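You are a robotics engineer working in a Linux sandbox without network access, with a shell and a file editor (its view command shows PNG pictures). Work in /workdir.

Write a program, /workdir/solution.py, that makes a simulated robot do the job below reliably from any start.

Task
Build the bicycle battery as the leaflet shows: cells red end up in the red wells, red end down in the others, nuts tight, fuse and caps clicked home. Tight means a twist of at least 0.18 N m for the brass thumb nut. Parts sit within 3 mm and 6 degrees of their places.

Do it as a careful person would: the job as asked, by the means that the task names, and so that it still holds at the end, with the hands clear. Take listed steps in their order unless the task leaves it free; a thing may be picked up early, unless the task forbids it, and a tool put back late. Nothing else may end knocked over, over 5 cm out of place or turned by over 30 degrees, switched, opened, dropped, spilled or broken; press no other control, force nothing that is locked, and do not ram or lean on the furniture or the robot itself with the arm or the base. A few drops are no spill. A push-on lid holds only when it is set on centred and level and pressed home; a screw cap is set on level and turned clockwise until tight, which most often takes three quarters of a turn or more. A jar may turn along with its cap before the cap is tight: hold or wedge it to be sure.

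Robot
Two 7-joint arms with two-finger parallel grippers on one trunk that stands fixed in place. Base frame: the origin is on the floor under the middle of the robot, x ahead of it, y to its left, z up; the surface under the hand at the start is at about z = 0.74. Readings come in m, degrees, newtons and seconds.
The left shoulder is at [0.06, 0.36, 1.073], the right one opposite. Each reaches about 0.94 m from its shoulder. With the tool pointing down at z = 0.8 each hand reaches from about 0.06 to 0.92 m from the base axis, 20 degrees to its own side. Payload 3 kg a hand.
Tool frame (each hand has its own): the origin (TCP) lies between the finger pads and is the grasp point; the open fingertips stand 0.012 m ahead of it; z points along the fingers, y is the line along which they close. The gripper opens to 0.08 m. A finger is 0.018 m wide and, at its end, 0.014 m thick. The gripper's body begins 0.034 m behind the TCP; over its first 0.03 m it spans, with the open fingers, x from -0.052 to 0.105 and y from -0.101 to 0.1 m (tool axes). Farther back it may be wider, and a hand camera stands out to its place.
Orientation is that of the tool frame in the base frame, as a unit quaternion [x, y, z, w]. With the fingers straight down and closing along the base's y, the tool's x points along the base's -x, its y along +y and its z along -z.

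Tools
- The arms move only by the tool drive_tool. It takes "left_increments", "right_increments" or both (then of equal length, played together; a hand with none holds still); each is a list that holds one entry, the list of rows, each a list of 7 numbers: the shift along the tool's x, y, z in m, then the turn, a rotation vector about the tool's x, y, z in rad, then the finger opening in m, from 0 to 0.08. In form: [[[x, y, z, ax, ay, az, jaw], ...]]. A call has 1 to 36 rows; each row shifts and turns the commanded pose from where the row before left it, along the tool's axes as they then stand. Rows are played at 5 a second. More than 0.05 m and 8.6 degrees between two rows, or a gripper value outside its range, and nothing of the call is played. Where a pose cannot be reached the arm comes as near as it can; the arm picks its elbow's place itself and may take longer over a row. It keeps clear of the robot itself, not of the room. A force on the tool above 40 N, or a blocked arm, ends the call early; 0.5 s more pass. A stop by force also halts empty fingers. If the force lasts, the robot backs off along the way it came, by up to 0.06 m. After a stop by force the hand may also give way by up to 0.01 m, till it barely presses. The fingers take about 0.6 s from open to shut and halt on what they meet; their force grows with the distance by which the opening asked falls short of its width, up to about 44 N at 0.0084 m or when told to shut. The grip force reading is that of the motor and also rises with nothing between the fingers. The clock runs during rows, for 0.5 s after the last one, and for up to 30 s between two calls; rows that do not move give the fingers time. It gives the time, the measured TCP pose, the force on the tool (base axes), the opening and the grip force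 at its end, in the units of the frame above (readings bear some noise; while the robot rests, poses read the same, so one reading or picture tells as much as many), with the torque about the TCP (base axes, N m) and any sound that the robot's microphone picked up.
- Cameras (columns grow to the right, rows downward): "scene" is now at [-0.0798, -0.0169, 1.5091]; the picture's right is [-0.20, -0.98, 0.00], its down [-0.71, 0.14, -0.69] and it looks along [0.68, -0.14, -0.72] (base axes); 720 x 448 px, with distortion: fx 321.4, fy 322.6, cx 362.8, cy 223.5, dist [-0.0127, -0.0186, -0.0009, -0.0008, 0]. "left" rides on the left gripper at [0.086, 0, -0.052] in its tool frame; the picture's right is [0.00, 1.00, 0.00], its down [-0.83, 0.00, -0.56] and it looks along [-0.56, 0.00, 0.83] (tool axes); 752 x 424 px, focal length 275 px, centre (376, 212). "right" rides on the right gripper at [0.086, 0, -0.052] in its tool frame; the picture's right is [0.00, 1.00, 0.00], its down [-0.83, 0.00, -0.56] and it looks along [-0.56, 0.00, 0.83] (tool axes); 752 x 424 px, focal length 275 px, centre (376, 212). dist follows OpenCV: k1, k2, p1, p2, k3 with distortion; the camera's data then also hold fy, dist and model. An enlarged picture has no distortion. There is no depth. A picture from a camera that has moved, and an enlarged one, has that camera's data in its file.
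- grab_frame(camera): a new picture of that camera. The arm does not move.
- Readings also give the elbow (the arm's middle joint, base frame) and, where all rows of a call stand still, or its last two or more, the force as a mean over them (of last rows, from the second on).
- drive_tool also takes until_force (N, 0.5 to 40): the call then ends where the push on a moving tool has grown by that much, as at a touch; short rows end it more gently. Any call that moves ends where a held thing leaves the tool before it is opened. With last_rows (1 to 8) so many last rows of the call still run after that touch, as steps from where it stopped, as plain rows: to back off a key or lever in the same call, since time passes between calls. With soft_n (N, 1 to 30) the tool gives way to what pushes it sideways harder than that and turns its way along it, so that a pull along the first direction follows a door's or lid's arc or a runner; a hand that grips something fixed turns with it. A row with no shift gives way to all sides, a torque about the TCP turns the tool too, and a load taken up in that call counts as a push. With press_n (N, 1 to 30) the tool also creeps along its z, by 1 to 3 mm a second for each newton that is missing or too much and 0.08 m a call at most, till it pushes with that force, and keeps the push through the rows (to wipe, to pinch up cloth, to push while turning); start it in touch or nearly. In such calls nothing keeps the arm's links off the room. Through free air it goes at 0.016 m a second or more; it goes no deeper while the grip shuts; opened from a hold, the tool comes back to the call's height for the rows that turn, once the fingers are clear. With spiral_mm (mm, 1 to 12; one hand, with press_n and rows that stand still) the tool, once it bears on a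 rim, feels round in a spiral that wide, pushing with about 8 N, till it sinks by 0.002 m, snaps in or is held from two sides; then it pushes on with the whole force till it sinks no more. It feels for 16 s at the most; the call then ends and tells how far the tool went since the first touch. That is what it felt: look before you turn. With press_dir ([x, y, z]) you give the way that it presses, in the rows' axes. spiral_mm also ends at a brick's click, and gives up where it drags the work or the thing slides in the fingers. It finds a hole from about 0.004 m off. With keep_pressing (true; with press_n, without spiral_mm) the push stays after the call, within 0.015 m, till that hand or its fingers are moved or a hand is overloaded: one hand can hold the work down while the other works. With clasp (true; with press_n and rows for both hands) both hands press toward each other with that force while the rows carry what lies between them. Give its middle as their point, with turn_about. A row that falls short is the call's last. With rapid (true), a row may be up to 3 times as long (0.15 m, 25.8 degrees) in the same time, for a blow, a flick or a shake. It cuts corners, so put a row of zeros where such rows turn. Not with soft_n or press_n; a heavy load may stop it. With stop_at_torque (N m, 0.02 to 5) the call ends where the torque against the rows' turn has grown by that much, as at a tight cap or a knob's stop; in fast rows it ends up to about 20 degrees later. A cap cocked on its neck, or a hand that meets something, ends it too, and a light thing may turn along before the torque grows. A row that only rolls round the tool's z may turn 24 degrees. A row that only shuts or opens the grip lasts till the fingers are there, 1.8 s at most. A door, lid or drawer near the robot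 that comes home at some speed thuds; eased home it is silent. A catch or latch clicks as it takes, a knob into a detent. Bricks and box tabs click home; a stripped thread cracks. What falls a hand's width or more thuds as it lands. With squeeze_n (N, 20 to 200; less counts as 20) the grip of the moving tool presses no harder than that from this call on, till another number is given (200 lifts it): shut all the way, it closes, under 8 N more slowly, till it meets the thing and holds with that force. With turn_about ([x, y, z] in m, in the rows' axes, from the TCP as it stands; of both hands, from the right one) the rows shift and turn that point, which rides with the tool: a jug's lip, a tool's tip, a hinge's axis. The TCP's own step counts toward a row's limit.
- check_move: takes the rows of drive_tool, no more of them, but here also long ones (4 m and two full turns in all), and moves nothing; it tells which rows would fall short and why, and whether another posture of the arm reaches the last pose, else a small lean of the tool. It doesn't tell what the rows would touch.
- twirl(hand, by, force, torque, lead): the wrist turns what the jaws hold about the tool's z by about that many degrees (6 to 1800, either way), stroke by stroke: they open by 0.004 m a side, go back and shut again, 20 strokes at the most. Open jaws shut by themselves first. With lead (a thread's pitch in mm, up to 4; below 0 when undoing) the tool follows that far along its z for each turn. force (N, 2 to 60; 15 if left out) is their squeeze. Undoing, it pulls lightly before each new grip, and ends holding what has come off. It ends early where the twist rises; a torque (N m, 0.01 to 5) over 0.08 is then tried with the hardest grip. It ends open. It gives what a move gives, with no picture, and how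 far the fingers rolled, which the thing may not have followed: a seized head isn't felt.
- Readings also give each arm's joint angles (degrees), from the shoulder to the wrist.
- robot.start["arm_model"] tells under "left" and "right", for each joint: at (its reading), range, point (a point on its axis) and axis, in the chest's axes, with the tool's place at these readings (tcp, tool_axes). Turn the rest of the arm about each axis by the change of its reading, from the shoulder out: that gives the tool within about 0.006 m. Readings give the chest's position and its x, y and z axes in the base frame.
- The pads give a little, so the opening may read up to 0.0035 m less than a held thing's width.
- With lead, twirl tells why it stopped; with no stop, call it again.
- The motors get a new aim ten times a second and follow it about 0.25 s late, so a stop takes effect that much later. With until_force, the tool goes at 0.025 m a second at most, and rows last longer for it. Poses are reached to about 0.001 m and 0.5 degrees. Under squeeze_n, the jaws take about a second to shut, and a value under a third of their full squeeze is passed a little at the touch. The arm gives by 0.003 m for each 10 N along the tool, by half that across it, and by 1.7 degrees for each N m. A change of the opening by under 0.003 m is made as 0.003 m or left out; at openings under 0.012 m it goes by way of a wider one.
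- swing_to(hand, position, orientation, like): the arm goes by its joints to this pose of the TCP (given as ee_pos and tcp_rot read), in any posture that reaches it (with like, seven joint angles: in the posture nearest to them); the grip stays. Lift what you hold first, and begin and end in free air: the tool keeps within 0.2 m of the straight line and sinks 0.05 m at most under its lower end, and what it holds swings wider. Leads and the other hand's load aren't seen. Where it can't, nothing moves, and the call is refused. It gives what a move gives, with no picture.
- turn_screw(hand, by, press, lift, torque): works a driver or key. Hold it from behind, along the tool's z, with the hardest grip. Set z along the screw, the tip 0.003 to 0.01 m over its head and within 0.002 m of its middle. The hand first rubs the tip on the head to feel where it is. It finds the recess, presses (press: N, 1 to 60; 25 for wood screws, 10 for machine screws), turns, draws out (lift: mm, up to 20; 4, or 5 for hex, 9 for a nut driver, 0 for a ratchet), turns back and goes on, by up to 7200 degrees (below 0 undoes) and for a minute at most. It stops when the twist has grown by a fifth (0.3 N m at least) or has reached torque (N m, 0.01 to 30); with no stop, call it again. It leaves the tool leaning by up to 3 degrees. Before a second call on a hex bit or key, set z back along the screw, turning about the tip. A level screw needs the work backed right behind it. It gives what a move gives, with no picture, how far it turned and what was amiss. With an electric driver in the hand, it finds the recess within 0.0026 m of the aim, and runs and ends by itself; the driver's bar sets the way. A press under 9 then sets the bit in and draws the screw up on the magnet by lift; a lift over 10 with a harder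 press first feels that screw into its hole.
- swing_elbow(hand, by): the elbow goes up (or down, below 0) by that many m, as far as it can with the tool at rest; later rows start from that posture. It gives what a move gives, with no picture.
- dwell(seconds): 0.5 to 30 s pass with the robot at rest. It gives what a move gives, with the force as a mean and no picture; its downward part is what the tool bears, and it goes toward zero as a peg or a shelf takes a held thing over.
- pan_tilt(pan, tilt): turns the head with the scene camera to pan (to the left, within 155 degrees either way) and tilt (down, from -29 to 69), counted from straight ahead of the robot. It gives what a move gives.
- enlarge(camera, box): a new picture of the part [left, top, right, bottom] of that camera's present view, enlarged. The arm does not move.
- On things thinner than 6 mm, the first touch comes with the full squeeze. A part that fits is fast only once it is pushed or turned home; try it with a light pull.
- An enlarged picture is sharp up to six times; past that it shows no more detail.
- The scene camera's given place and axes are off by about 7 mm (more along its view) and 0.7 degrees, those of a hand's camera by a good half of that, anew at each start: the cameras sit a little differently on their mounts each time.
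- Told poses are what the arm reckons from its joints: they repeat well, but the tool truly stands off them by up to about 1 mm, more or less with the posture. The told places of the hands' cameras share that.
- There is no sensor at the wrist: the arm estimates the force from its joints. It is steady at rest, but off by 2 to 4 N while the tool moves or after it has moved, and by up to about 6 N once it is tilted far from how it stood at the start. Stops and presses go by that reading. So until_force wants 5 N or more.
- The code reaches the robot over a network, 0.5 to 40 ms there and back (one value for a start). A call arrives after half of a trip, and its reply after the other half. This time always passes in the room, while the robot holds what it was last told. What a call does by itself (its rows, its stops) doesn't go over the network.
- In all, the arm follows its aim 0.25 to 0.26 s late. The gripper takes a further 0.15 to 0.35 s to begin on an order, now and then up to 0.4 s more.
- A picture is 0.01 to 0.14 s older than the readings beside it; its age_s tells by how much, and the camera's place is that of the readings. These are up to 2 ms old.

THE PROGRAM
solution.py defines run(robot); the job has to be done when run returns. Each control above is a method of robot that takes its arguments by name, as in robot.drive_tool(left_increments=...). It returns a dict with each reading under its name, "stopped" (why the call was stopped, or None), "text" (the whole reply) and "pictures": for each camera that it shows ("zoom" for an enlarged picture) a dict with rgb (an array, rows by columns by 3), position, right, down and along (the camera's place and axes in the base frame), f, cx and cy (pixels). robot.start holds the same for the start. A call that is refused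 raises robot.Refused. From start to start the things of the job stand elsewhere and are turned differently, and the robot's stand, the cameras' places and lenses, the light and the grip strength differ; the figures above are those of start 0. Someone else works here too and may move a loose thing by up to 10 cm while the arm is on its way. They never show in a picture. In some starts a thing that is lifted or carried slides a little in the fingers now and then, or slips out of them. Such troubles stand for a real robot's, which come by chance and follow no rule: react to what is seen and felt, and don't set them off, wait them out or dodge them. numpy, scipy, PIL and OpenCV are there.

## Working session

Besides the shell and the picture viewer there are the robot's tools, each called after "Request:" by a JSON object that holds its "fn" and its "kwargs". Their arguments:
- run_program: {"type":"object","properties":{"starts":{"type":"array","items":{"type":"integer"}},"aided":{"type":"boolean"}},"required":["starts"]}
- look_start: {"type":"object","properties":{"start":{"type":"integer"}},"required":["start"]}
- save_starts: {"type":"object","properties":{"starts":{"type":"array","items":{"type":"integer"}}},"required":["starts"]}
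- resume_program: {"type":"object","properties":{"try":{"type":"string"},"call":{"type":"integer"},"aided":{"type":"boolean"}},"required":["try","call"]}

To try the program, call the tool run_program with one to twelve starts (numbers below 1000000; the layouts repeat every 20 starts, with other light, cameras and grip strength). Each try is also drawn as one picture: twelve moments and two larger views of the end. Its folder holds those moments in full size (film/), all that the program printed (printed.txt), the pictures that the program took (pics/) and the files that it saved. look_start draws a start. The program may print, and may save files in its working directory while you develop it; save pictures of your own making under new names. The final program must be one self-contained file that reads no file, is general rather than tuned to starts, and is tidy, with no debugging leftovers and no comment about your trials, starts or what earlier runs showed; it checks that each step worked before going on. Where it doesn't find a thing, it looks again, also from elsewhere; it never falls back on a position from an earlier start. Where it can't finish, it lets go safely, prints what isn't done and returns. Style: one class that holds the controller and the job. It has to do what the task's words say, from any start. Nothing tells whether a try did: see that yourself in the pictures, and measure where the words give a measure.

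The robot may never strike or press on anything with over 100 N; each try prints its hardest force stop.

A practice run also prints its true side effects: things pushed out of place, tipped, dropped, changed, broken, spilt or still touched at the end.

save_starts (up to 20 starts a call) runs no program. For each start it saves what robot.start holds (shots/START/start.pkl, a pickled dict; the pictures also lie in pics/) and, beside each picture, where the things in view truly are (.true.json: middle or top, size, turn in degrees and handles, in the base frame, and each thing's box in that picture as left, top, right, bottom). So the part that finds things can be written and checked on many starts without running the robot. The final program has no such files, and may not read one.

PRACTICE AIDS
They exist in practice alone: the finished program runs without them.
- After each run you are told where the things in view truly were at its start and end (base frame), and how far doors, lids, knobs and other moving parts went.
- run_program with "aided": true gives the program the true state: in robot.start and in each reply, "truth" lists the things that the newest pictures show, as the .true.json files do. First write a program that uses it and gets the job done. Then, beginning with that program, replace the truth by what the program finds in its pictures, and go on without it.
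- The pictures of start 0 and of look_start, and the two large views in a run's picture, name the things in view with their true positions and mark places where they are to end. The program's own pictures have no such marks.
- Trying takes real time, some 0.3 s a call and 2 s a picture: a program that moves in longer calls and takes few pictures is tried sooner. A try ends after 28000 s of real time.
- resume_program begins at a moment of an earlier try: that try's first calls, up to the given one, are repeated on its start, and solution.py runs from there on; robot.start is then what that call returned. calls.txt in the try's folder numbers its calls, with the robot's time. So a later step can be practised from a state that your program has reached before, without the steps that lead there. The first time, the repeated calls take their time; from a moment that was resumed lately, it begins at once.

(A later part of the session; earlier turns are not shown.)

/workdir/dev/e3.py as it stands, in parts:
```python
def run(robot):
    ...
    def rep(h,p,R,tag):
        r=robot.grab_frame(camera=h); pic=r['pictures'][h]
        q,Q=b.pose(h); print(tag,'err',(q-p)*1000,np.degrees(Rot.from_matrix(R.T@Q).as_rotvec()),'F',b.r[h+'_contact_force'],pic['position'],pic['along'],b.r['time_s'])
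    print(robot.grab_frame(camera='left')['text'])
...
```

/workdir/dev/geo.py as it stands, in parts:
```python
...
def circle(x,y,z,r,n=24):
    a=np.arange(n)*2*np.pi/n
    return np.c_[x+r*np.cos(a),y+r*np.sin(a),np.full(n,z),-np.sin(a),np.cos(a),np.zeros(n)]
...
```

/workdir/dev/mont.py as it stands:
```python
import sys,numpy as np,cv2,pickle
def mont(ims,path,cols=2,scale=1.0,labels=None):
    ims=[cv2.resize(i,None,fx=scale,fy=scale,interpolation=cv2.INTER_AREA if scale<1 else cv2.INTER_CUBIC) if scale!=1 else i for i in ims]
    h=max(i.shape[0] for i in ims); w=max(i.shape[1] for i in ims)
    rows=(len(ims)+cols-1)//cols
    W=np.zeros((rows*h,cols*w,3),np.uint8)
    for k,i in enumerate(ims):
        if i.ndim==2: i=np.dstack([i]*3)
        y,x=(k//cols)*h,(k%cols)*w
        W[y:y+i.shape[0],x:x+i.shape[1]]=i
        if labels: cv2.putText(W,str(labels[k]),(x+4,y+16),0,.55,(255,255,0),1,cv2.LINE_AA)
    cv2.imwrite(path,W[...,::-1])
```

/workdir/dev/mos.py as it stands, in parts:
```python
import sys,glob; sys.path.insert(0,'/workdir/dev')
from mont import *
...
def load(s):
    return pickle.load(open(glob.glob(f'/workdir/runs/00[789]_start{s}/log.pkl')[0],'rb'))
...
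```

View /workdir/v/a.png

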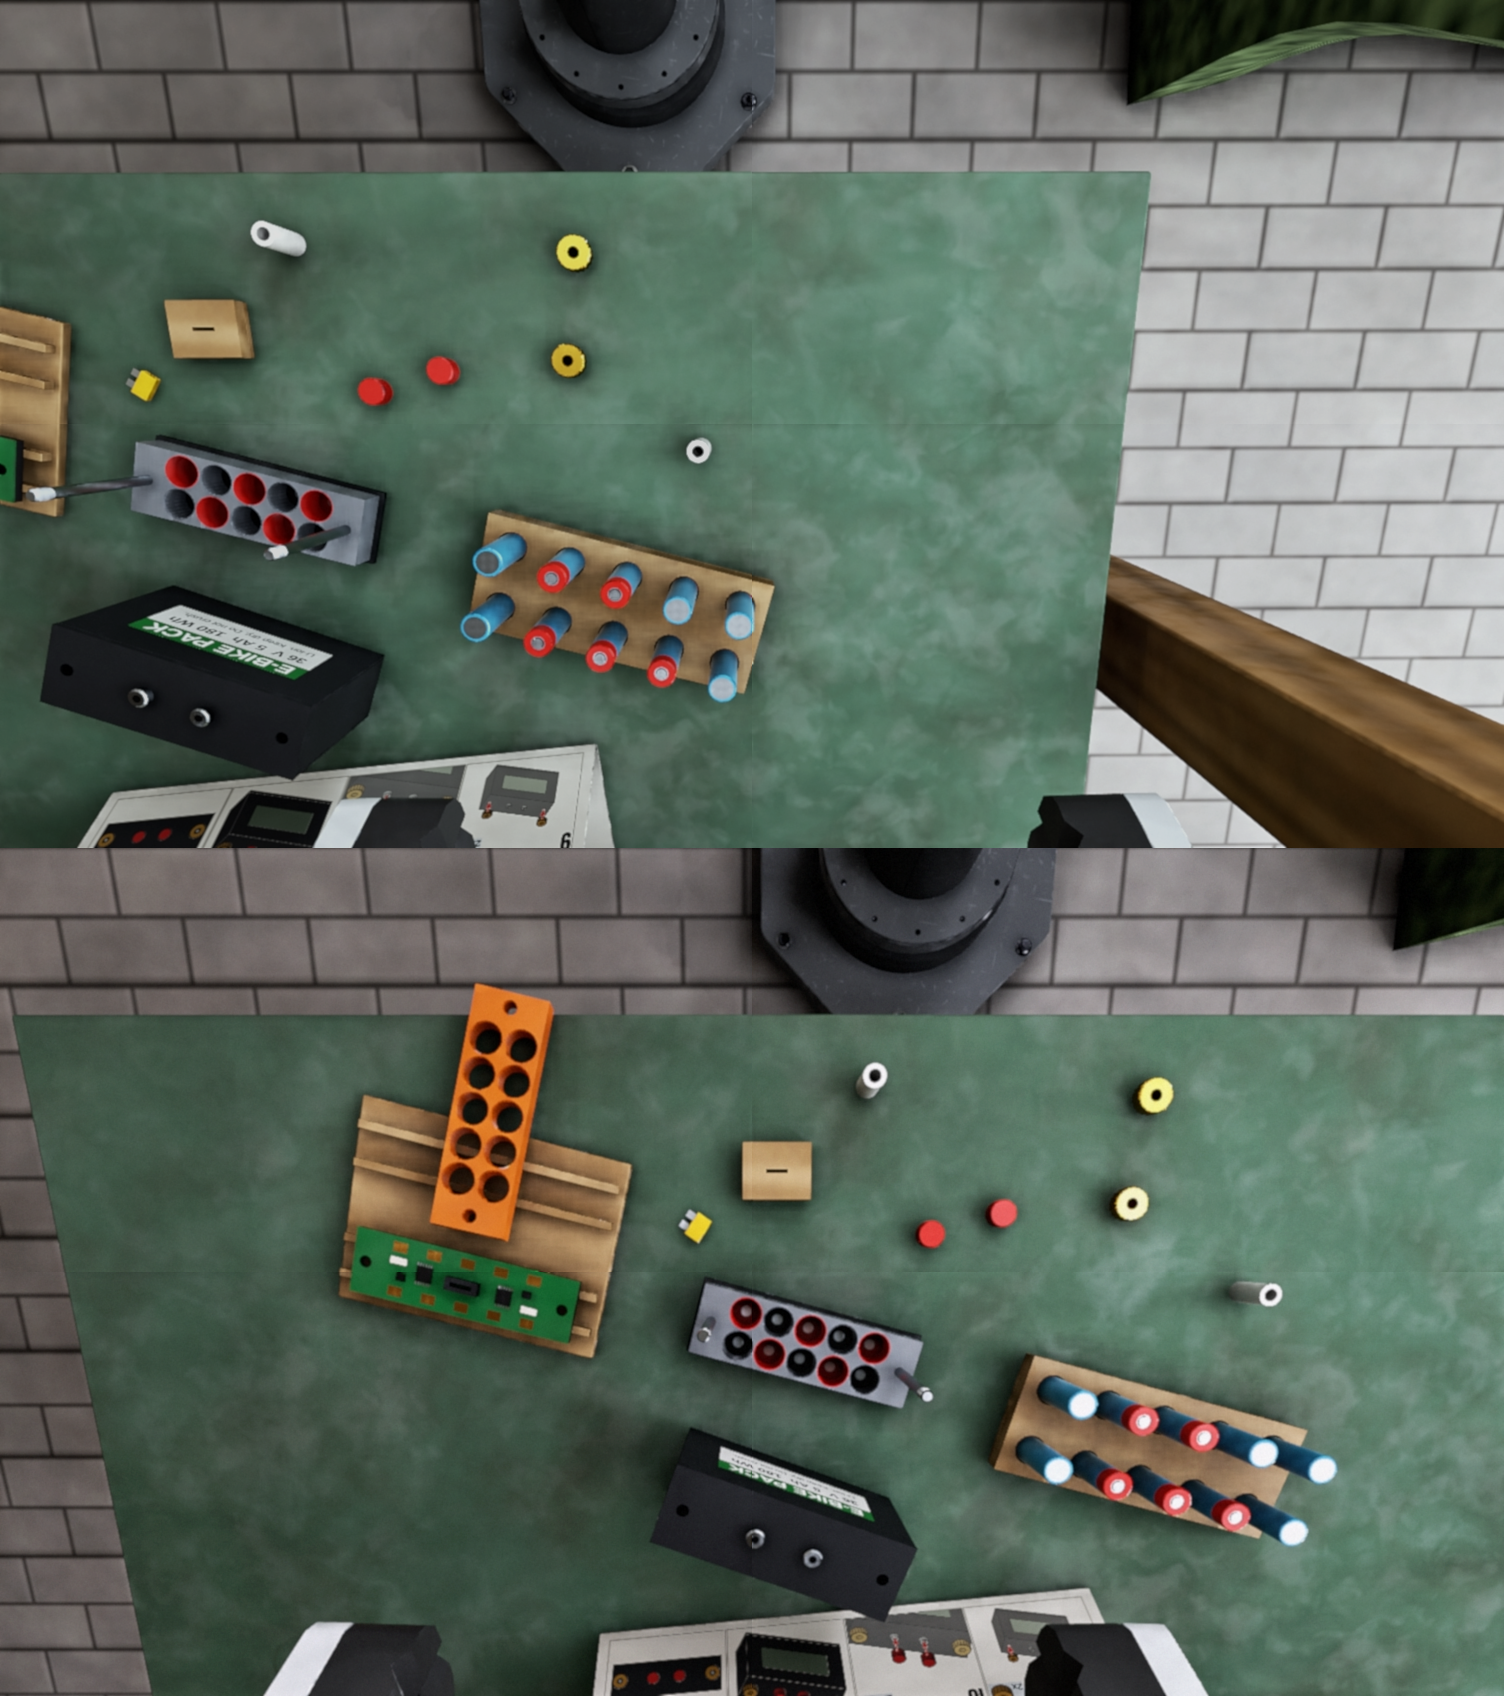

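```bash
cd /workdir; mkdir -p src; cat > src/a_geometry.py <<'E'
"""Builds the bicycle battery as the leaflet shows it.

Lengths are in mm and angles in degrees. A pose is a 4 x 4 matrix. A part's frame lies in the
middle of its underside, with z up and x along its length.
"""
import math
from collections import namedtuple

import cv2
import numpy as np
from scipy.spatial.transform import Rotation

# ---------------------------------------------------------------------------------------- poses


def pose(shift=(0, 0, 0), turn=(0, 0, 0)):
    """The pose with this shift and this rotation vector."""
    result = np.eye(4)
    result[:3, :3] = cv2.Rodrigues(np.radians(np.array(turn, float)))[0]
    result[:3, 3] = shift
    return result


def at(x=0.0, y=0.0, z=0.0, yaw=0.0):
    return pose((x, y, z), (0, 0, yaw))


def downward(yaw=0.0, lean=0.0):
    """The tool pointing down; a positive lean raises the camera's side."""
    return at(yaw=yaw) @ pose(turn=(0, 180 + lean, 0))


def inv(frame):
    return np.linalg.inv(frame)


def carry(frame, points):
    return np.asarray(points, float) @ frame[:3, :3].T + frame[:3, 3]


def twist(frame):
    """Shift and rotation vector of a pose, as six numbers."""
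    return np.r_[frame[:3, 3], Rotation.from_matrix(frame[:3, :3]).as_rotvec(degrees=True)]


def yaw_of(frame):
    return math.degrees(math.atan2(-frame[0, 1], frame[1, 1]))


def tilt_of(frame):
    return math.degrees(math.acos(np.clip(frame[2, 2], -1, 1)))


def wrap(angle, period=360.0):
    return (angle + period / 2) % period - period / 2


def norm(vector):
    return float(np.linalg.norm(vector))


# --------------------------------------------------------------------------------------- shapes

Prism = namedtuple("Prism", "round x y half_x half_y low high")


def box(length, width, low, high, x=0.0, y=0.0):
    """An upright block; with no height, a rectangle drawn on a face."""
    return Prism(False, x, y, length / 2, width / 2, low, high)


def rod(radius, low, high, x=0.0, y=0.0):
    """An upright cylinder; with no height, a circle drawn on a face."""
    return Prism(True, x, y, radius, radius, low, high)


def outline(shape, eye, gap):
    """Points on the edges of a shape, about a gap apart, each with the edge's direction."""
    edges = []

    def line(a, b):
        a, b = np.array(a, float), np.array(b, float)
        count = max(2, round(norm(b - a) / gap))
        share = (np.arange(count)[:, None] + 0.5) / count
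        edges.append(np.c_[a + share * (b - a), np.tile((b - a) / norm(b - a), (count, 1))])

    for p in shape:
        if p.round:
            angle = np.linspace(0, 2 * math.pi, max(12, round(7 * p.half_x / gap)), endpoint=False)
            cos, sin, zero = np.cos(angle), np.sin(angle), 0 * angle
            for z in {p.low, p.high}:
                edges.append(np.c_[p.x + p.half_x * cos, p.y + p.half_x * sin, z + zero, -sin, cos, zero])
            away = math.hypot(eye[0] - p.x, eye[1] - p.y)
            facing = math.atan2(eye[1] - p.y, eye[0] - p.x)
            sides = [facing + s * math.acos(p.half_x / away) for s in (-1, 1) if away > p.half_x]
            corners = [(p.x + p.half_x * math.cos(a), p.y + p.half_x * math.sin(a)) for a in sides]
        else:
            corners = [(p.x + a * p.half_x, p.y + b * p.half_y) for a, b in ((1, 1), (-1, 1), (-1, -1), (1, -1))]
            for z in {p.low, p.high}:
                for i in range(4):
                    line((*corners[i - 1], z), (*corners[i], z))
        if p.high > p.low:
            for corner in corners:
                line((*corner, p.low), (*corner, p.high))
    edges = np.vstack(edges)
    return edges[:, :3], edges[:, 3:]


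def hidden(shape, points, eye):
    """Which of the points a shape hides from the eye (all in the shape's frame)."""
    skin = 0.25
    result = np.zeros(len(points), bool)
    ray = eye - points + 1e-9
    for p in shape:
        if p.high - p.low < 2 * skin:
            continue
        start = points - (p.x, p.y, (p.low + p.high) / 2)
        half = np.array([p.half_x, p.half_y, (p.high - p.low) / 2]) - skin
        a, b = (-half - start) / ray, (half - start) / ray
        enter, leave = np.maximum(np.minimum(a, b).max(1), 0), np.minimum(np.maximum(a, b).min(1), 1)
        if p.round:
            square = (ray[:, :2] ** 2).sum(1)
            middle = -(start[:, :2] * ray[:, :2]).sum(1) / square
            reach = middle ** 2 - ((start[:, :2] ** 2).sum(1) - half[0] ** 2) / square
            reach = np.sqrt(np.maximum(reach, 0))
            enter, leave = np.maximum(enter, middle - reach), np.minimum(leave, middle + reach)
        result |= enter < leave
    return result


def distance(shape, points):
    """How far the points (in the shape's frame) are from the shape and the room beneath it."""
    result = np.full(points.shape[:-1], np.inf)
    for p in shape:
        if p.high > p.low:
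            dx, dy = np.abs(points[..., 0] - p.x), np.abs(points[..., 1] - p.y)
            side = np.hypot(dx, dy) - p.half_x if p.round else np.maximum(dx - p.half_x, dy - p.half_y)
            result = np.minimum(result, np.maximum(side, points[..., 2] - p.high))
    return result


E
cat > src/b_view.py <<'E'
# ------------------------------------------------------------------------------------- pictures


class View:
    """A picture of a hand's camera, with the camera's told pose and the hand's state."""

    def __init__(self, picture, hand, tcp, jaw, mount):
        axes = np.array([picture["right"], picture["down"], picture["along"]], float).T
        self.told = pose(1000 * np.array(picture["position"], float))
        self.told[:3, :3] = Rotation.from_matrix(axes).as_matrix()
        self.rgb = np.asarray(picture["rgb"], np.float32)
        self.f = picture["f"]
        self.centre = np.array([picture["cx"], picture["cy"]]) - 0.5
        self.hand, self.tcp, self.jaw, self.mount = hand, tcp, jaw, mount

    @property
    def camera(self):
        return self.told @ self.mount

    def project(self, points):
        local = carry(inv(self.camera), points)
        return self.f * local[..., :2] / np.maximum(local[..., 2:], 1.0) + self.centre

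    def inside(self, pixels, border=4):
        return ((pixels > border) & (pixels < np.array(self.rgb.shape[1::-1]) - 1 - border)).all(-1)

    def sees(self, points, bodies):
        """Which points lie in the picture, hidden neither by the fingers nor by the bodies."""
        free = self.inside(self.project(points))
        for frame, shape in [(self.tcp, fingers(self.jaw, 1.5)), *bodies]:
            local = inv(frame)
            free[free] = ~hidden(shape, carry(local, points[free]), carry(local, self.camera[:3, 3]))
        return free

    def edges(self, frame, shape, bodies):
        """A shape's visible edge points (its own frame), their pixels and normals in the picture."""
        eye = carry(inv(frame), self.camera[:3, 3])
        points, along = outline(shape, eye, max(1.0, 9 * norm(eye) / self.f))
        free = self.sees(carry(frame, points), [(frame, shape), *bodies])
        points, along = points[free], along[free]
        pixels = self.project(carry(frame, points))
        along = self.project(carry(frame, points + 0.1 * along)) - pixels
        along /= np.linalg.norm(along, axis=1, keepdims=True) + 1e-9
        return points, pixels, np.c_[along[:, 1], -along[:, 0]]

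    def step_near(self, pixels, normals, reach):
        """For each pixel, how far along its normal the nearest strong change of colour lies."""
        steps = np.arange(-reach - 2, reach + 2.01, 0.5)
        along = np.c_[-normals[:, 1], normals[:, 0]]
        grid = (pixels[:, None, None] + steps[None, :, None, None] * normals[:, None, None]
                + np.arange(-2, 3)[None, None, :, None] * along[:, None, None])
        colours = sample(np.sqrt(self.rgb + 8), grid.reshape(len(pixels), -1, 2))
        colours = colours.reshape(len(pixels), len(steps), 5, 3).mean(2)
        change = np.linalg.norm(colours[:, 4:] - colours[:, :-4], axis=2)
        steps = steps[2:-2]
        peak = (change[:, 1:-1] >= change[:, :-2]) & (change[:, 1:-1] > change[:, 2:])
        merit = peak * np.sqrt(change[:, 1:-1]) * np.exp(-0.5 * (steps[1:-1] / reach) ** 2)
        best, rows = merit.argmax(1) + 1, np.arange(len(pixels))
        before, top, after = (change[rows, best + i] for i in (-1, 0, 1))
        offset = steps[best] + 0.25 * (before - after) / np.minimum(before - 2 * top + after, -1e-6)
        found = peak[rows, best - 1] & (top > 0.55)
        return np.where(found, offset, 0), found


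def sample(image, pixels):
    pixels = pixels.astype(np.float32)
    return cv2.remap(image, pixels[..., 0], pixels[..., 1], cv2.INTER_LINEAR, borderMode=cv2.BORDER_REPLICATE)


Fit = namedtuple("Fit", "pose support count")


def fit(views, shape, guess, spread, reach, bodies=(), mount_spread=None):
    """Lays a shape's edges on those in the views.

    spread: how far the pose may be from the guess (x, y, z and turns about them, own axes).
    reach: how far edges are looked for at first. With mount_spread, the camera's mount is fitted too.
    Gives the pose, the share of the visible edge points that were met, and their number.
    """
    frame, mount = guess, views[0].mount
    weight = np.r_[1 / np.array(spread, float), 1 / np.array(mount_spread or [1e-6] * 6, float)] ** 2
    support, count = 0.0, 0
    for share in (1, 0.7, 0.45, 0.25, 0.1, 0, 0):
        slopes, offsets, scales, count = [], [], [], 0
        for view in views:
            points, pixels, normals = view.edges(frame, shape, bodies)
            if len(points) == 0:
                continue
            to_camera = inv(view.camera) @ frame
            local = carry(to_camera, points)
            span = max(3.0, round(share * reach * view.f / np.median(local[:, 2])))
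            offset, found = view.step_near(pixels, normals, span)
            seen = np.c_[normals, -(normals * local[:, :2]).sum(1) / local[:, 2]] * view.f / local[:, 2:]
            own = seen @ to_camera[:3, :3]
            slope = np.c_[own, np.radians(np.cross(points, own)), -seen, -np.radians(np.cross(local, seen))]
            slopes.append(slope[found])
            offsets.append(offset[found])
            scales.append(np.full(found.sum(), span / 4))
            count += len(points)
        if count < 8:
            return Fit(frame, 0.0, count)
        slope, offset, scale = np.vstack(slopes), np.concatenate(offsets), np.concatenate(scales)
        gone = np.r_[twist(inv(guess) @ frame), twist(inv(mount) @ views[0].mount)]
        step = np.zeros(12)
        for _ in range(5):
            trust = 0.25 / (scale ** 2 + (offset - slope @ step) ** 2)
            step = np.linalg.solve(slope.T @ (trust[:, None] * slope) + np.diag(weight),
                                   slope.T @ (trust * offset) - weight * gone)
        support = float((np.abs(offset - slope @ step) < 1.5).sum() / count)
        frame = frame @ pose(step[:3], step[3:6])
        if mount_spread:
            for view in views:
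                view.mount = view.mount @ pose(step[6:9], step[9:])
    return Fit(frame, support, count)


E
cat > src/c_parts.py <<'E'
# ---------------------------------------------------------------------------- the hand, the parts

HANDS = ("left", "right")
SHOULDER = {"left": np.array([60.0, 360, 1073]), "right": np.array([60.0, -360, 1073])}
LENS = np.array([[0, -0.8290, -0.5592, 86], [1, 0, 0, 0], [0, -0.5592, 0.8290, -52], [0, 0, 0, 1]])
LENS_F, LENS_SIZE = 275.0, np.array([752, 424])


def fingers(jaw, margin=0.0):
    """The two fingers in the tool frame."""
    return [box(width + 2 * margin, thick + 2 * margin, low, high + margin, y=side * (jaw + thick) / 2)
            for side in (-1, 1) for width, thick, low, high in ((18, 14, -8, 12), (21, 26, -40, -8))]


PITCH, STUD_X, POST_X = 25.0, 74.0, 21.0
WELLS = [(PITCH * (a - 2), PITCH * (b - 0.5), (a + b) % 2 == 0) for a in range(5) for b in range(2)]
ENDS = (-1, 1)

SHAPE = {
    "base": [box(176, 60, 0, 6), box(169.2, 52.7, 6, 30)]
            + [rod(3.95, 30, 121, e * STUD_X) for e in ENDS]
            + [rod(12.0 if red else 11.6, 30, 30, x, y) for x, y, red in WELLS],
    "cell": [rod(10.5, 0, 70)],
    "spacer": [rod(8, 0, 36), rod(4.5, 36, 36)],
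    "holder": [box(169, 52.6, 0, 12)] + [rod(5.1, 12, 12, e * STUD_X) for e in ENDS]
              + [rod(11.6, 12, 12, x, y) for x, y, _ in WELLS],
    "board": [box(166, 48, 0, 8), box(24, 10, 8, 16), box(16.1, 3.4, 16, 16)]
             + [rod(4.4, 8, 8, e * STUD_X) for e in ENDS]
             + [box(10.2, 7.2, 8, 8, PITCH * k, e * 16.5) for k in range(-2, 3) for e in ENDS],
    "cover": [box(176, 60, 0, 106)] + [rod(4.4, 106, 106, e * STUD_X) for e in ENDS]
             + [rod(6.5, 106, 114, e * POST_X) for e in ENDS] + [rod(2.7, 114, 114, e * POST_X) for e in ENDS],
    "nut": [rod(12, 0, 12), rod(4, 12, 12)],
    "cap": [rod(9.8, 0, 14)],
    "fuse": [box(19, 5, 7, 20)],
}


E
cat > src/d_motion.py <<'E'
# -------------------------------------------------------------------------------------- the arms


def posture(hand, tcp):
    """Shoulder-to-wrist distance, wrist bend, and wrist roll from mid-range, with the elbow up."""
    axis = tcp[:3, 2]
    flange = tcp[:3, 3] - 207 * axis - SHOULDER[hand]
    forearm = flange / norm(flange)
    for _ in range(4):
        outward = forearm - axis * (forearm @ axis)
        outward /= norm(outward) + 1e-9
        wrist = flange - 88 * outward
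        stretch = norm(wrist)
        along = wrist / stretch
        up = np.array([0, 0, 1.0]) - along * along[2]
        corner = math.acos(min(1.0, (stretch ** 2 + 393 ** 2 - 327 ** 2) / (2 * stretch * 393))) - 0.21
        forearm = along * math.cos(corner) - up / norm(up) * math.sin(corner)
    roll = math.degrees(math.atan2(-outward @ tcp[:3, 1], -outward @ tcp[:3, 0]))
    bend = math.degrees(math.acos(np.clip(forearm @ axis, -1, 1)))
    return stretch, bend, wrap(roll + (45 if hand == "left" else -45))


def path(hand, start, goal, step):
    """Poses from start to goal, a row apart, turning the way that the wrist can."""
    def heading(tcp):
        out = tcp[:2, 3] - SHOULDER[hand][:2]
        rough = math.degrees(math.atan2(out[1], out[0])) + posture(hand, tcp)[2] + (-45 if hand == "left" else 45)
        return rough + wrap(yaw_of(tcp) - rough)

    first, last = heading(start), heading(goal)
    leaning = at(yaw=-first) @ start
    lean = twist(inv(leaning) @ at(yaw=-last) @ goal)[3:]
    shift = goal[:3, 3] - start[:3, 3]
    count = max(1, math.ceil(max(norm(shift) / step, (abs(last - first) + norm(lean)) / 8.4)))
    poses = []
    for share in np.arange(1, count + 1) / count:
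        poses.append(at(yaw=first + share * (last - first)) @ leaning @ pose(turn=share * lean))
        poses[-1][:3, 3] = start[:3, 3] + share * shift
    return poses


class Trouble(Exception):
    """A step went wrong and has to be done anew."""


class Job:
    """Controls the robot and builds the battery."""

    def __init__(self, robot):
        self.robot = robot
        self.reading = dict(robot.start)
        self.aim = {hand: self.tcp(hand) for hand in HANDS}
        self.jaw = {hand: self.opening(hand) for hand in HANDS}
        self.mount = {hand: np.eye(4) for hand in HANDS}

    # ------------------------------------------------------------------------------- readings

    def tcp(self, hand):
        frame = pose(1000 * np.array(self.reading[hand + "_ee_pos"], float))
        frame[:3, :3] = Rotation.from_quat(self.reading[hand + "_tcp_rot"]).as_matrix()
        return frame

    def opening(self, hand):
        return float(np.clip(1000 * self.reading[hand + "_gripper_width"], 0, 80))

    def force(self, hand):
        return np.array(self.reading[hand + "_contact_force"], float)

    def picture(self, hand, window=None):
        if window is None:
            picture = self.robot.grab_frame(camera=hand)["pictures"][hand]
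        else:
            picture = self.robot.enlarge(camera=hand, box=[int(v) for v in window])["pictures"]["zoom"]
        return View(picture, hand, self.tcp(hand), self.opening(hand), self.mount[hand])

    def close_up(self, hand, points, border=10.0):
        """An enlarged picture that shows the points and a border around them."""
        local = carry(inv(self.tcp(hand) @ LENS @ self.mount[hand]), points)
        depth = np.maximum(local[:, 2:], 20)
        low = (LENS_F * (local[:, :2] - border) / depth).min(0) + LENS_SIZE / 2
        high = (LENS_F * (local[:, :2] + border) / depth).max(0) + LENS_SIZE / 2
        low, high = np.clip(low, 0, LENS_SIZE), np.clip(high, 0, LENS_SIZE)
        size = np.round(LENS_SIZE * np.clip(((high - low) / LENS_SIZE).max(), 0.22, 1))
        corner = np.round(np.clip((low + high - size) / 2, 0, LENS_SIZE - size))
        return self.picture(hand, None if size[0] > 700 else [*corner, *(corner + size)])

    # --------------------------------------------------------------------------------- moving

    def rows(self, hand, goals, step=45.0, jaw=None, rest=1):
        """The rows that lead through the goals, with the pose that each row commands."""
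        if jaw is not None:
            self.jaw[hand] = jaw
        poses = [self.aim[hand]]
        for goal in goals:
            poses += path(hand, poses[-1], goal, step)
        poses += [poses[-1]] * rest
        moves = [twist(inv(a) @ b) for a, b in zip(poses, poses[1:])]
        return [[*(m[:3] / 1000), *np.radians(m[3:]), self.jaw[hand] / 1000] for m in moves], poses[1:]

    def drive(self, plans, **options):
        """Plays rows for one hand or both. Tells whether all hands arrived."""
        length = max(len(rows) for rows, _ in plans.values())
        for rows, poses in plans.values():
            poses += [poses[-1]] * (length - len(rows))
            rows += [[0.0] * 6 + rows[-1][6:]] * (length - len(rows))
        for first in range(0, length, 36):
            increments = {hand + "_increments": [[[float(v) for v in row] for row in rows[first:first + 36]]]
                          for hand, (rows, _) in plans.items()}
            self.reading.update(self.robot.drive_tool(**increments, **options))
            arrived = not self.reading["stopped"]
            for hand, (_, poses) in plans.items():
                self.aim[hand] = poses[first:first + 36][-1]
                error = twist(inv(self.aim[hand]) @ self.tcp(hand))
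                arrived &= norm(error[:3]) < 5 and norm(error[3:]) < 3
            if not arrived or "press_n" in options or "soft_n" in options:
                self.aim.update({hand: self.tcp(hand) for hand in plans})
            if not arrived:
                return False
        return True

    def move(self, hand, *goals, step=45.0, jaw=None, rest=1, **options):
        return self.drive({hand: self.rows(hand, goals, step, jaw, rest)}, **options)

E
cat > dev/x0.py <<'E'

import pickle, time
np.set_printoptions(precision=2, suppress=True, linewidth=200)
def corners(frame, shape):
    return carry(frame,[(p.x+a*p.half_x,p.y+b*p.half_y,z) for p in shape for a in(-1,1) for b in(-1,1) for z in(p.low,p.high)])
class Dev(Job):
    def __init__(s, robot):
        super().__init__(robot); s.log=[]
    def keep(s,tag,view,**k):
        d=dict(view.__dict__); d['rgb']=view.rgb.astype(np.uint8); s.log.append(dict(tag=tag,view=d,**k)); return view
    def save(s): pickle.dump(s.log,open('log.pkl','wb'))
    def say(s,tag,h):
        e=s.tcp(h)[:3,3]-s.aim[h][:3,3]
        t=s.reading.get('text','')
        print(f"[{s.reading['time_s']:.1f}] {tag} p={s.tcp(h)[:3,3]} err={e} rot={twist(inv(s.aim[h])@s.tcp(h))[3:]} F={s.force(h)} jaw={s.opening(h):.1f} gf={s.reading[h+'_gripper_force']} stop={s.reading.get('stopped')} snd={s.reading.get('sound')}")
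    def looking(s,target,dist,yaw,lean):
        T=downward(yaw,lean); cam=T@LENS
        T[:3,3]=np.array(target)-dist*cam[:3,2]-cam[:3,3]; return T
    def calib(s,h,base):
        c=carry(base,(0,0,40)); out=c[:2]-SHOULDER[h][:2]; az=math.degrees(math.atan2(out[1],out[0])); sg=1 if h=='right' else -1
        views=[]
        for yaw,lean,dist in ((0,34,300),(-70,10,230),(0,0,260),(80,34,200),(150,5,240),(80,5,300)):
            T=s.looking(c,dist,az+sg*yaw,lean)
            ok=s.move(h,T); s.say('cal',h); print(ok,posture(h,T),s.reading[h+'_joint angles'])
            views.append(s.keep('cal',s.close_up(h,corners(base,SHAPE['base']))))
        t=time.time()
        r=fit(views,SHAPE['base'],base,(8,8,3,.3,.3,3),8,mount_spread=(4,4,5,.5,.5,.5))
        r=fit(views,SHAPE['base'],r.pose,(8,8,3,.3,.3,3),2,mount_spread=(4,4,5,.5,.5,.5))
        s.mount[h]=views[0].mount
        print('calib',h,twist(s.mount[h]),twist(r.pose),r.support,r.count,time.time()-t)
        return r.pose
E
cat > dev/x1.py <<'E'
def run(robot):
    s=Dev(robot); h='right'
    print(list(robot.start))
    s.move('left',at(400,450,1150)@downward(0))
    base=s.calib(h,at(638,-197,740,-105))
    np.set_printoptions(precision=5); print(repr(s.mount[h]),repr(base)); np.set_printoptions(precision=2)
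    cell=at(673,-4,745)
    G=at(673,-4,809)@downward(0)
    s.move(h,at(z=150)@G,at(z=70)@G,jaw=40); s.say('hover',h)
    v=s.keep('cell',s.close_up(h,corners(cell,SHAPE['cell'])))
    r=fit([v],SHAPE['cell'],cell,(3,3,.3,.2,.2,.01),4); print(twist(r.pose),r[1:]); cell=r.pose
    G=at(*cell[:2,3],809)@downward(0)
    s.move(h,at(z=20)@G); s.say('above',h); s.keep('above',s.picture(h))
    s.move(h,G,step=10); s.say('down',h); s.keep('down',s.close_up(h,corners(cell,SHAPE['cell'])))
    s.move(h,jaw=0,rest=1,squeeze_n=30); s.say('shut',h); print(s.reading['text']); s.keep('shut',s.close_up(h,corners(cell,SHAPE['cell'])))
    held=inv(s.tcp(h))@cell
    s.move(h,at(z=30)@G,step=10); s.say('lift',h)
    s.move(h,at(z=140)@G); s.say('lift',h)
    v=s.keep('held',s.close_up(h,corners(s.tcp(h)@held,SHAPE['cell'])))
    r=fit([v],SHAPE['cell'],s.tcp(h)@held,(3,3,3,3,3,.01),3); print(twist(inv(held)@inv(v.tcp)@r.pose),r[1:]); held=inv(v.tcp)@r.pose
    s.keep('wide',s.picture(h))
    W=base@at(0,12.5,8,105)
    s.move(h,at(z=135)@W@inv(held)); s.say('over',h)
    s.move(h,at(z=75)@W@inv(held),step=20); s.say('over',h)
    v=s.keep('over',s.picture(h))
    r=fit([v],SHAPE['base'],base,(3,3,.5,.1,.1,1),3,bodies=[(v.tcp@held,SHAPE['cell'])]); print(twist(inv(base)@r.pose),r[1:])
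    W=r.pose@at(0,12.5,8,105)
    s.move(h,at(z=26)@W@inv(held),step=20); s.say('rim',h)
    v=s.keep('rim',s.close_up(h,corners(W,SHAPE['cell']),20))
    s.move(h,at(z=12)@W@inv(held),step=3,until_force=8); s.say('in',h); print(s.reading['text'])
    s.move(h,jaw=30,rest=2); s.say('open',h); print(s.reading['text'])
    v=s.keep('open',s.close_up(h,corners(W,SHAPE['cell']),20))
    s.move(h,at(z=100)@W@inv(held)); s.say('up',h)
    v=s.keep('up',s.close_up(h,corners(W,SHAPE['cell']),20))
    r=fit([v],SHAPE['cell'],W,(3,3,8,3,3,.01),6,bodies=[(base,SHAPE['base'])]); print(twist(inv(W)@r.pose),r[1:])
    s.save()
E
cat src/a_*.py src/b_*.py src/c_*.py src/d_*.py dev/x0.py dev/x1.py > solution.py; python3 -c "
from solution import *
print(posture('right',at(524.7,-419.5,1018.7)@downward(0)), posture('left',at(428.3,561.6,1060)@downward(0)),posture('right',at(524.7,-419.5,1018.7)@downward(40)))
print(len(path('right',at(524.7,-419.5,1018.7)@downward(-80),at(524.7,-419.5,1018.7)@downward(170,20),40)))
print((downward(0,34)@LENS)[:3,2])
"
```

```text
(409.9911464563261, 75.89474808433214, -37.703571621526066) (384.40998390572713, 82.60820357062737, 16.304591608011208) (409.9911464563261, 75.89474808433215, 2.2964283784739337)
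33
[ 0.  0. -1.]
```

```bash
cd /workdir; sed -i 's/(2 \* stretch \* 393))) - 0.21/(2 * stretch * 393))) + 0.21/' src/d_motion.py
cat > mk <<'E'
#!/bin/bash
cd /workdir; cat src/*.py "$@" > solution.py; python3 -m py_compile solution.py
E
chmod +x mk; ./mk dev/x0.py dev/x1.py; python3 -c "
from solution import *
print(posture('right',at(524.7,-419.5,1018.7)@downward(0)), posture('left',at(428.3,561.6,1060)@downward(0)))"
```

```text
(409.9911464759981, 51.83052068911834, -37.703571621526066) (384.4099839181785, 58.54397617485489, 16.304591608011208)
```

Request:
{"fn": "run_program", "kwargs": {"starts": [0]}}

```text
start 0: the program ran to its end; ended at 41 s after 35 calls; force stops 1, the hardest at 40 N; side effects: none; picture: runs/010_start0/film.png
truly, at the start (base frame, m): battery base middle [0.638, -0.197, 0.801], turned -105.0 degrees; lithium cell middle [0.685, 0.04, 0.78], turned -105.0 degrees; lithium cell middle [0.721, 0.173, 0.78], turned -105.0 degrees; lithium cell middle [0.746, 0.071, 0.78], turned -105.0 degrees; lithium cell middle [0.709, 0.129, 0.78], turned -105.0 degrees; lithium cell middle [0.734, 0.027, 0.78], turned -105.0 degrees; lithium cell middle [0.769, 0.16, 0.78], turned -105.0 degrees; lithium cell middle [0.697, 0.084, 0.78], turned -105.0 degrees; lithium cell middle [0.722, -0.017, 0.78], turned -105.0 degrees; lithium cell middle [0.757, 0.116, 0.78], turned -105.0 degrees; lithium cell middle [0.673, -0.004, 0.78], turned -105.0 degrees; cell holder middle [0.473, -0.425, 0.759], turned -13.0 degrees; contact board middle [0.593, -0.453, 0.765], turned -104.0 degrees; battery cover middle [0.766, -0.216, 0.797], turned 70.0 degrees; spacer tube middle [0.599, 0.143, 0.758], turned -121.0 degrees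; spacer tube middle [0.449, -0.153, 0.758], turned -1.0 degrees
truly, at the end (base frame, m): battery base middle [0.638, -0.197, 0.801], turned -105.0 degrees; lithium cell middle [0.685, 0.04, 0.78], turned -105.0 degrees; lithium cell middle [0.721, 0.173, 0.78], turned -105.0 degrees; lithium cell middle [0.746, 0.071, 0.78], turned -105.0 degrees; lithium cell middle [0.709, 0.129, 0.78], turned -105.0 degrees; lithium cell middle [0.734, 0.027, 0.78], turned -105.0 degrees; lithium cell middle [0.769, 0.16, 0.78], turned -105.0 degrees; lithium cell middle [0.697, 0.084, 0.78], turned -105.0 degrees; lithium cell middle [0.722, -0.017, 0.78], turned -105.0 degrees; lithium cell middle [0.757, 0.116, 0.78], turned -105.0 degrees; lithium cell middle [0.65, -0.201, 0.783], turned -105.0 degrees; cell holder middle [0.473, -0.425, 0.759], turned -13.0 degrees; contact board middle [0.593, -0.453, 0.765], turned -104.0 degrees; battery cover middle [0.766, -0.216, 0.797], turned 70.0 degrees; spacer tube middle [0.599, 0.143, 0.758], turned -121.0 degrees; spacer tube middle [0.449, -0.153, 0.758], turned -1.0 degrees
  0.1 -1.3] jaw=20.2 gf=28.7 stop=stopped in row 6 (right hand): the force on the tool passed its limit at 40 N (the readings are from after the stop); the commanded pose is now the measured one snd=None
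time_s: 38.6
left_ee_pos: [0.3996, 0.45, 1.1504]
left_tcp_rot: [0.0, 1.0, 0.0, -0.001]
left_contact_force: [0.6, 0.4, 0.3]
left_ft_torque: [-0.06, 0.07, 0.05]
left_gripper_width: 0.0799
left_gripper_force: 0.2
left_joint angles: [7.6, -40.1, -17.7, 142.0, -11.6, 77.0, -3.5]
left_elbow: [-0.0789, 0.4041, 1.365]
right_ee_pos: [0.6466, -0.2005, 0.8273]
right_tcp_rot: [0.0, 1.0, 0.001, 0.017]
right_contact_force: [0.2, 0.1, -1.3]
right_ft_torque: [0.09, 0.23, 0.02]
right_gripper_width: 0.0202
right_gripper_force: 28.7
right_joint angles: [7.9, 30.5, 7.2, 115.9, -7.6, 32.0, 20.4]
right_elbow: [0.2871, -0.3179, 1.3038]
right joints allow a turn about the tool's z of: [140.0, -260.0]
chest position: [0.0, -0.0001, 1.073]
chest axes: [[1.0, 0.0, -0.0001], [0.0, 1.0, -0.0001], [0.0001, 0.0001, 1.0]]
head pan, tilt: [-11.3, 46.4]
stops so far: 1, the hardest at 40 N
stopped in row 6 (right hand): the force on the tool passed its limit at 40 N (the readings are from after the stop); the commanded pose is now the measured one
[39.9] open p=[ 646.4 -200.7  827.3] err=[-0.2 -0.2  0. ] rot=[ 0. -0. -0.] F=[ 0.5 -0.2 -0.7] jaw=30.2 gf=0.1 stop=None snd=None
time_s: 39.9
left_ee_pos: [0.3994, 0.4499, 1.1505]
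left_tcp_rot: [0.0, 1.0, 0.0, -0.001]
left_contact_force: [0.7, 0.1, 0.4]
left_mean force: [0.65, 0.19, 0.38]
left_ft_torque: [-0.03, 0.06, 0.05]
left_gripper_width: 0.0799
left_gripper_force: 0.0
left_joint angles: [7.6, -40.1, -17.7, 142.0, -11.6, 77.0, -3.5]
left_elbow: [-0.0789, 0.4041, 1.365]
right_ee_pos: [0.6464, -0.2007, 0.8273]
right_tcp_rot: [0.0, 1.0, 0.001, 0.017]
right_contact_force: [0.5, -0.2, -0.7]
right_mean force: [0.39, -0.2, -0.62]
right_ft_torque: [0.14, 0.27, -0.02]
right_gripper_width: 0.0302
right_gripper_force: 0.1
right_joint angles: [7.9, 30.5, 7.2, 115.9, -7.6, 32.1, 20.5]
right_elbow: [0.2871, -0.3179, 1.3038]
right joints allow a turn about the tool's z of: [140.0, -260.0]
chest position: [-0.0001, -0.0002, 1.073]
chest axes: [[1.0, 0.0, 0.0], [0.0, 1.0, 0.0], [0.0, 0.0, 1.0]]
head pan, tilt: [-11.3, 46.4]
stops so far: 1, the hardest at 40 N
[41.1] up p=[ 646.2 -201.2  914.5] err=[-0.12 -0.23  0.62] rot=[-0.15 -0.17 -0.04] F=[-0.5 -0.8 -0.6] jaw=30.2 gf=0.1 stop=None snd=None
[-1.13 -0.08 -0.8  -0.09  0.5  -0.  ] (0.9444444444444444, 72)
```

```bash
cd /workdir; grep -v '^left_\|^right_\|^chest\|^head\|^time_s' runs/010_start0/printed.txt; cat > dev/rd.py <<'E'
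import sys,pickle,glob; sys.path.insert(0,'/workdir/dev'); sys.path.insert(0,'/workdir')
from mont import mont
exec(''.join(open(f).read() for f in sorted(glob.glob('/workdir/src/*.py'))))
np.set_printoptions(precision=2, suppress=True, linewidth=200)
def mkview(d):
    v=View.__new__(View); v.__dict__.update(d); v.rgb=v.rgb.astype(np.float32); return v
def rd(run):
    L=pickle.load(open(glob.glob(f'/workdir/runs/{run}*/log.pkl')[0],'rb'))
    for l in L: l['v']=mkview(l['view'])
    return L
def u8(v): return np.clip(v.rgb,0,255).astype(np.uint8)
def over(v,items,bodies=(),im=None,col=(0,255,255)):
    im=u8(v) if im is None else im
    for frame,shape in items:
        _,px,_=v.edges(frame,shape,bodies)
        for u in px: cv2.circle(im,tuple(np.round(u*16).astype(int)),14,col,-1,cv2.LINE_AA,4)
    return im
E
python3 - <<'E'
exec(open('/workdir/dev/rd.py').read())
L=rd('010')
mont([u8(l['v']) for l in L[6:]],'v/a.png',labels=[l['tag'] for l in L[6:]])
E
```

```text
['stopped', 'text', 'time_s', 'left_ee_pos', 'left_tcp_rot', 'left_contact_force', 'left_ft_torque', 'left_gripper_width', 'left_gripper_force', 'left_joint angles', 'left_elbow', 'right_ee_pos', 'right_tcp_rot', 'right_contact_force', 'right_ft_torque', 'right_gripper_width', 'right_gripper_force', 'right_joint angles', 'right_elbow', 'chest position', 'chest axes', 'head pan, tilt', 'pictures', 'arm_model']
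[5.5] cal p=[ 677.9 -185.5  989.2] err=[-0.73  0.04  0.41] rot=[-0.31  0.14  0.14] F=[-0.5 -1.8 -0.1] jaw=79.9 gf=0.1 stop=None snd=None
True (699.0315110146397, 110.61787499374283, -45.0) [10.5, 49.3, 9.6, 54.3, -5.6, 110.9, 3.0]
[9.4] cal p=[ 627.3 -182.3  923.7] err=[-0.25  0.18 -0.26] rot=[ 0.15  0.1  -0.03] F=[-0.1 -1.2 -0.1] jaw=79.9 gf=0.0 stop=None snd=None
True (523.6596654004766, 50.37222338933214, -106.34521465280136) [12.8, 20.2, 2.7, 113.6, 11.0, 50.6, 62.1]
[12.1] cal p=[ 580.7 -213.6  943.2] err=[-0.14 -0.48 -0.34] rot=[-0.24  0.08  0.12] F=[-1.1  0.  -1. ] jaw=79.9 gf=0.0 stop=None snd=None
True (459.73809329840054, 43.43706661996389, -45.0) [8.0, 8.8, 7.8, 127.9, -1.4, 43.4, 1.1]
[15.7] cal p=[ 634.  -155.   888.9] err=[ 0.23 -0.    0.11] rot=[-0.16  0.08 -0.24] F=[-0.1  0.5  1.1] jaw=79.9 gf=0.1 stop=None snd=None
True (568.4030218125134, 64.92636997168164, 2.41892055853873) [19.0, 31.8, 10.1, 102.0, -39.9, 67.6, -45.1]
[18.8] cal p=[ 672.3 -205.4  930.8] err=[0.17 0.27 0.2 ] rot=[-0.09 -0.25 -0.12] F=[ 0.8 -0.6  0.1] jaw=79.9 gf=0.1 stop=None snd=None
True (530.9030800161133, 41.956074899774976, 103.57965816236322) [-12.7, 24.7, 29.1, 111.2, -20.3, 44.4, -137.9]
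[21.3] cal p=[ 644.1 -260.8  983.9] err=[-0.34  0.18  0.82] rot=[ 0.31 -0.03  0.16] F=[-1.  -0.4 -0.5] jaw=79.9 gf=0.1 stop=None snd=None
True (519.8805580699204, 52.685497228748005, 36.10855084003376) [-7.8, 13.8, 19.5, 114.8, -12.0, 53.0, -77.1]
calib right [-2.58 -3.   -2.96  0.3   0.2   0.37] [ 638.08 -198.56  739.97   -0.04   -0.03 -105.24] 0.8481640754217664 3023 0.6706082820892334
array([[ 0.99997, -0.00651,  0.00359, -2.57513],
       [ 0.00653,  0.99996, -0.00529, -3.00422],
       [-0.00356,  0.00532,  0.99998, -2.95771],
       [ 0.     ,  0.     ,  0.     ,  1.     ]]) array([[  -0.26293,    0.96481,    0.00021,  638.07615],
       [  -0.96481,   -0.26293,    0.00066, -198.55691],
       [   0.00069,   -0.00003,    1.     ,  739.97339],
       [   0.     ,    0.     ,    0.     ,    1.     ]])
[25.5] hover p=[673.1  -4.  879. ] err=[0.1 0.  0. ] rot=[-0.23  0.    0.23] F=[-0.2 -0.9  0.3] jaw=40.1 gf=0.0 stop=None snd=None
[673.39  -5.39 744.73  -0.03   0.03  -0.  ] (0.8059701492537313, 134)
[26.7] above p=[673.3  -5.8 829.5] err=[-0.09 -0.41  0.5 ] rot=[-0.23  0.    0.11] F=[ 0.  -1.5 -0.2] jaw=40.1 gf=0.2 stop=None snd=None
[27.8] down p=[673.4  -5.5 809.1] err=[ 0.01 -0.11  0.1 ] rot=[-0.23  0.    0.11] F=[-0.2 -0.4  0.6] jaw=40.1 gf=0.0 stop=None snd=None
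[29.3] shut p=[673.4  -5.5 809.1] err=[ 0.01 -0.11  0.1 ] rot=[-0.23  0.    0.11] F=[-0.1 -0.3  0.6] jaw=20.2 gf=29.1 stop=None snd=None
right joints allow a turn about the tool's z of: [110.0, -270.0]
[30.6] lift p=[673.1  -5.9 839.1] err=[-0.29 -0.51  0.1 ] rot=[-0.23  0.    0.23] F=[-0.2 -1.4 -1. ] jaw=20.2 gf=29.0 stop=None snd=None
[32.0] lift p=[672.7  -5.5 949.1] err=[-0.69 -0.11  0.1 ] rot=[-0.23  0.    0.11] F=[-0.5 -0.5 -1.2] jaw=20.2 gf=28.9 stop=None snd=None
[ 2.    0.35 -1.76  0.82  1.72 -0.  ] (0.9577464788732394, 71)
[33.9] over p=[ 645.7 -201.2  949.2] err=[-0.45  0.13  0.19] rot=[-0.03 -0.1  -0.01] F=[ 0.   0.4 -0.2] jaw=20.2 gf=29.0 stop=None snd=None
[35.2] over p=[ 646.1 -201.3  889.2] err=[-0.05  0.03  0.19] rot=[-0.03 -0.1  -0.01] F=[-0.5 -1.1 -1.6] jaw=20.2 gf=28.9 stop=None snd=None
[-0.41  0.13 -0.14  0.05  0.01 -0.03] (0.9295774647887324, 355)
[36.5] rim p=[ 646.3 -200.8  839.9] err=[-0.02  0.17  0.02] rot=[-0.04 -0.05 -0.04] F=[ 0.1 -1.   0. ] jaw=20.2 gf=29.1 stop=None snd=None
[38.6] in p=[ 646.6 -200.5  827.3] err=[0. 0. 0.] rot=[ 0. -0. -0.] F=[ 0.2  0.1 -1.3] jaw=20.2 gf=28.7 stop=stopped in row 6 (right hand): the force on the tool passed its limit at 40 N (the readings are from after the stop); the commanded pose is now the measured one snd=None
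right joints allow a turn about the tool's z of: [140.0, -260.0]
stops so far: 1, the hardest at 40 N
stopped in row 6 (right hand): the force on the tool passed its limit at 40 N (the readings are from after the stop); the commanded pose is now the measured one
[39.9] open p=[ 646.4 -200.7  827.3] err=[-0.2 -0.2  0. ] rot=[ 0. -0. -0.] F=[ 0.5 -0.2 -0.7] jaw=30.2 gf=0.1 stop=None snd=None
right joints allow a turn about the tool's z of: [140.0, -260.0]
stops so far: 1, the hardest at 40 N
[41.1] up p=[ 646.2 -201.2  914.5] err=[-0.12 -0.23  0.62] rot=[-0.15 -0.17 -0.04] F=[-0.5 -0.8 -0.6] jaw=30.2 gf=0.1 stop=None snd=None
[-1.13 -0.08 -0.8  -0.09  0.5  -0.  ] (0.9444444444444444, 72)
```

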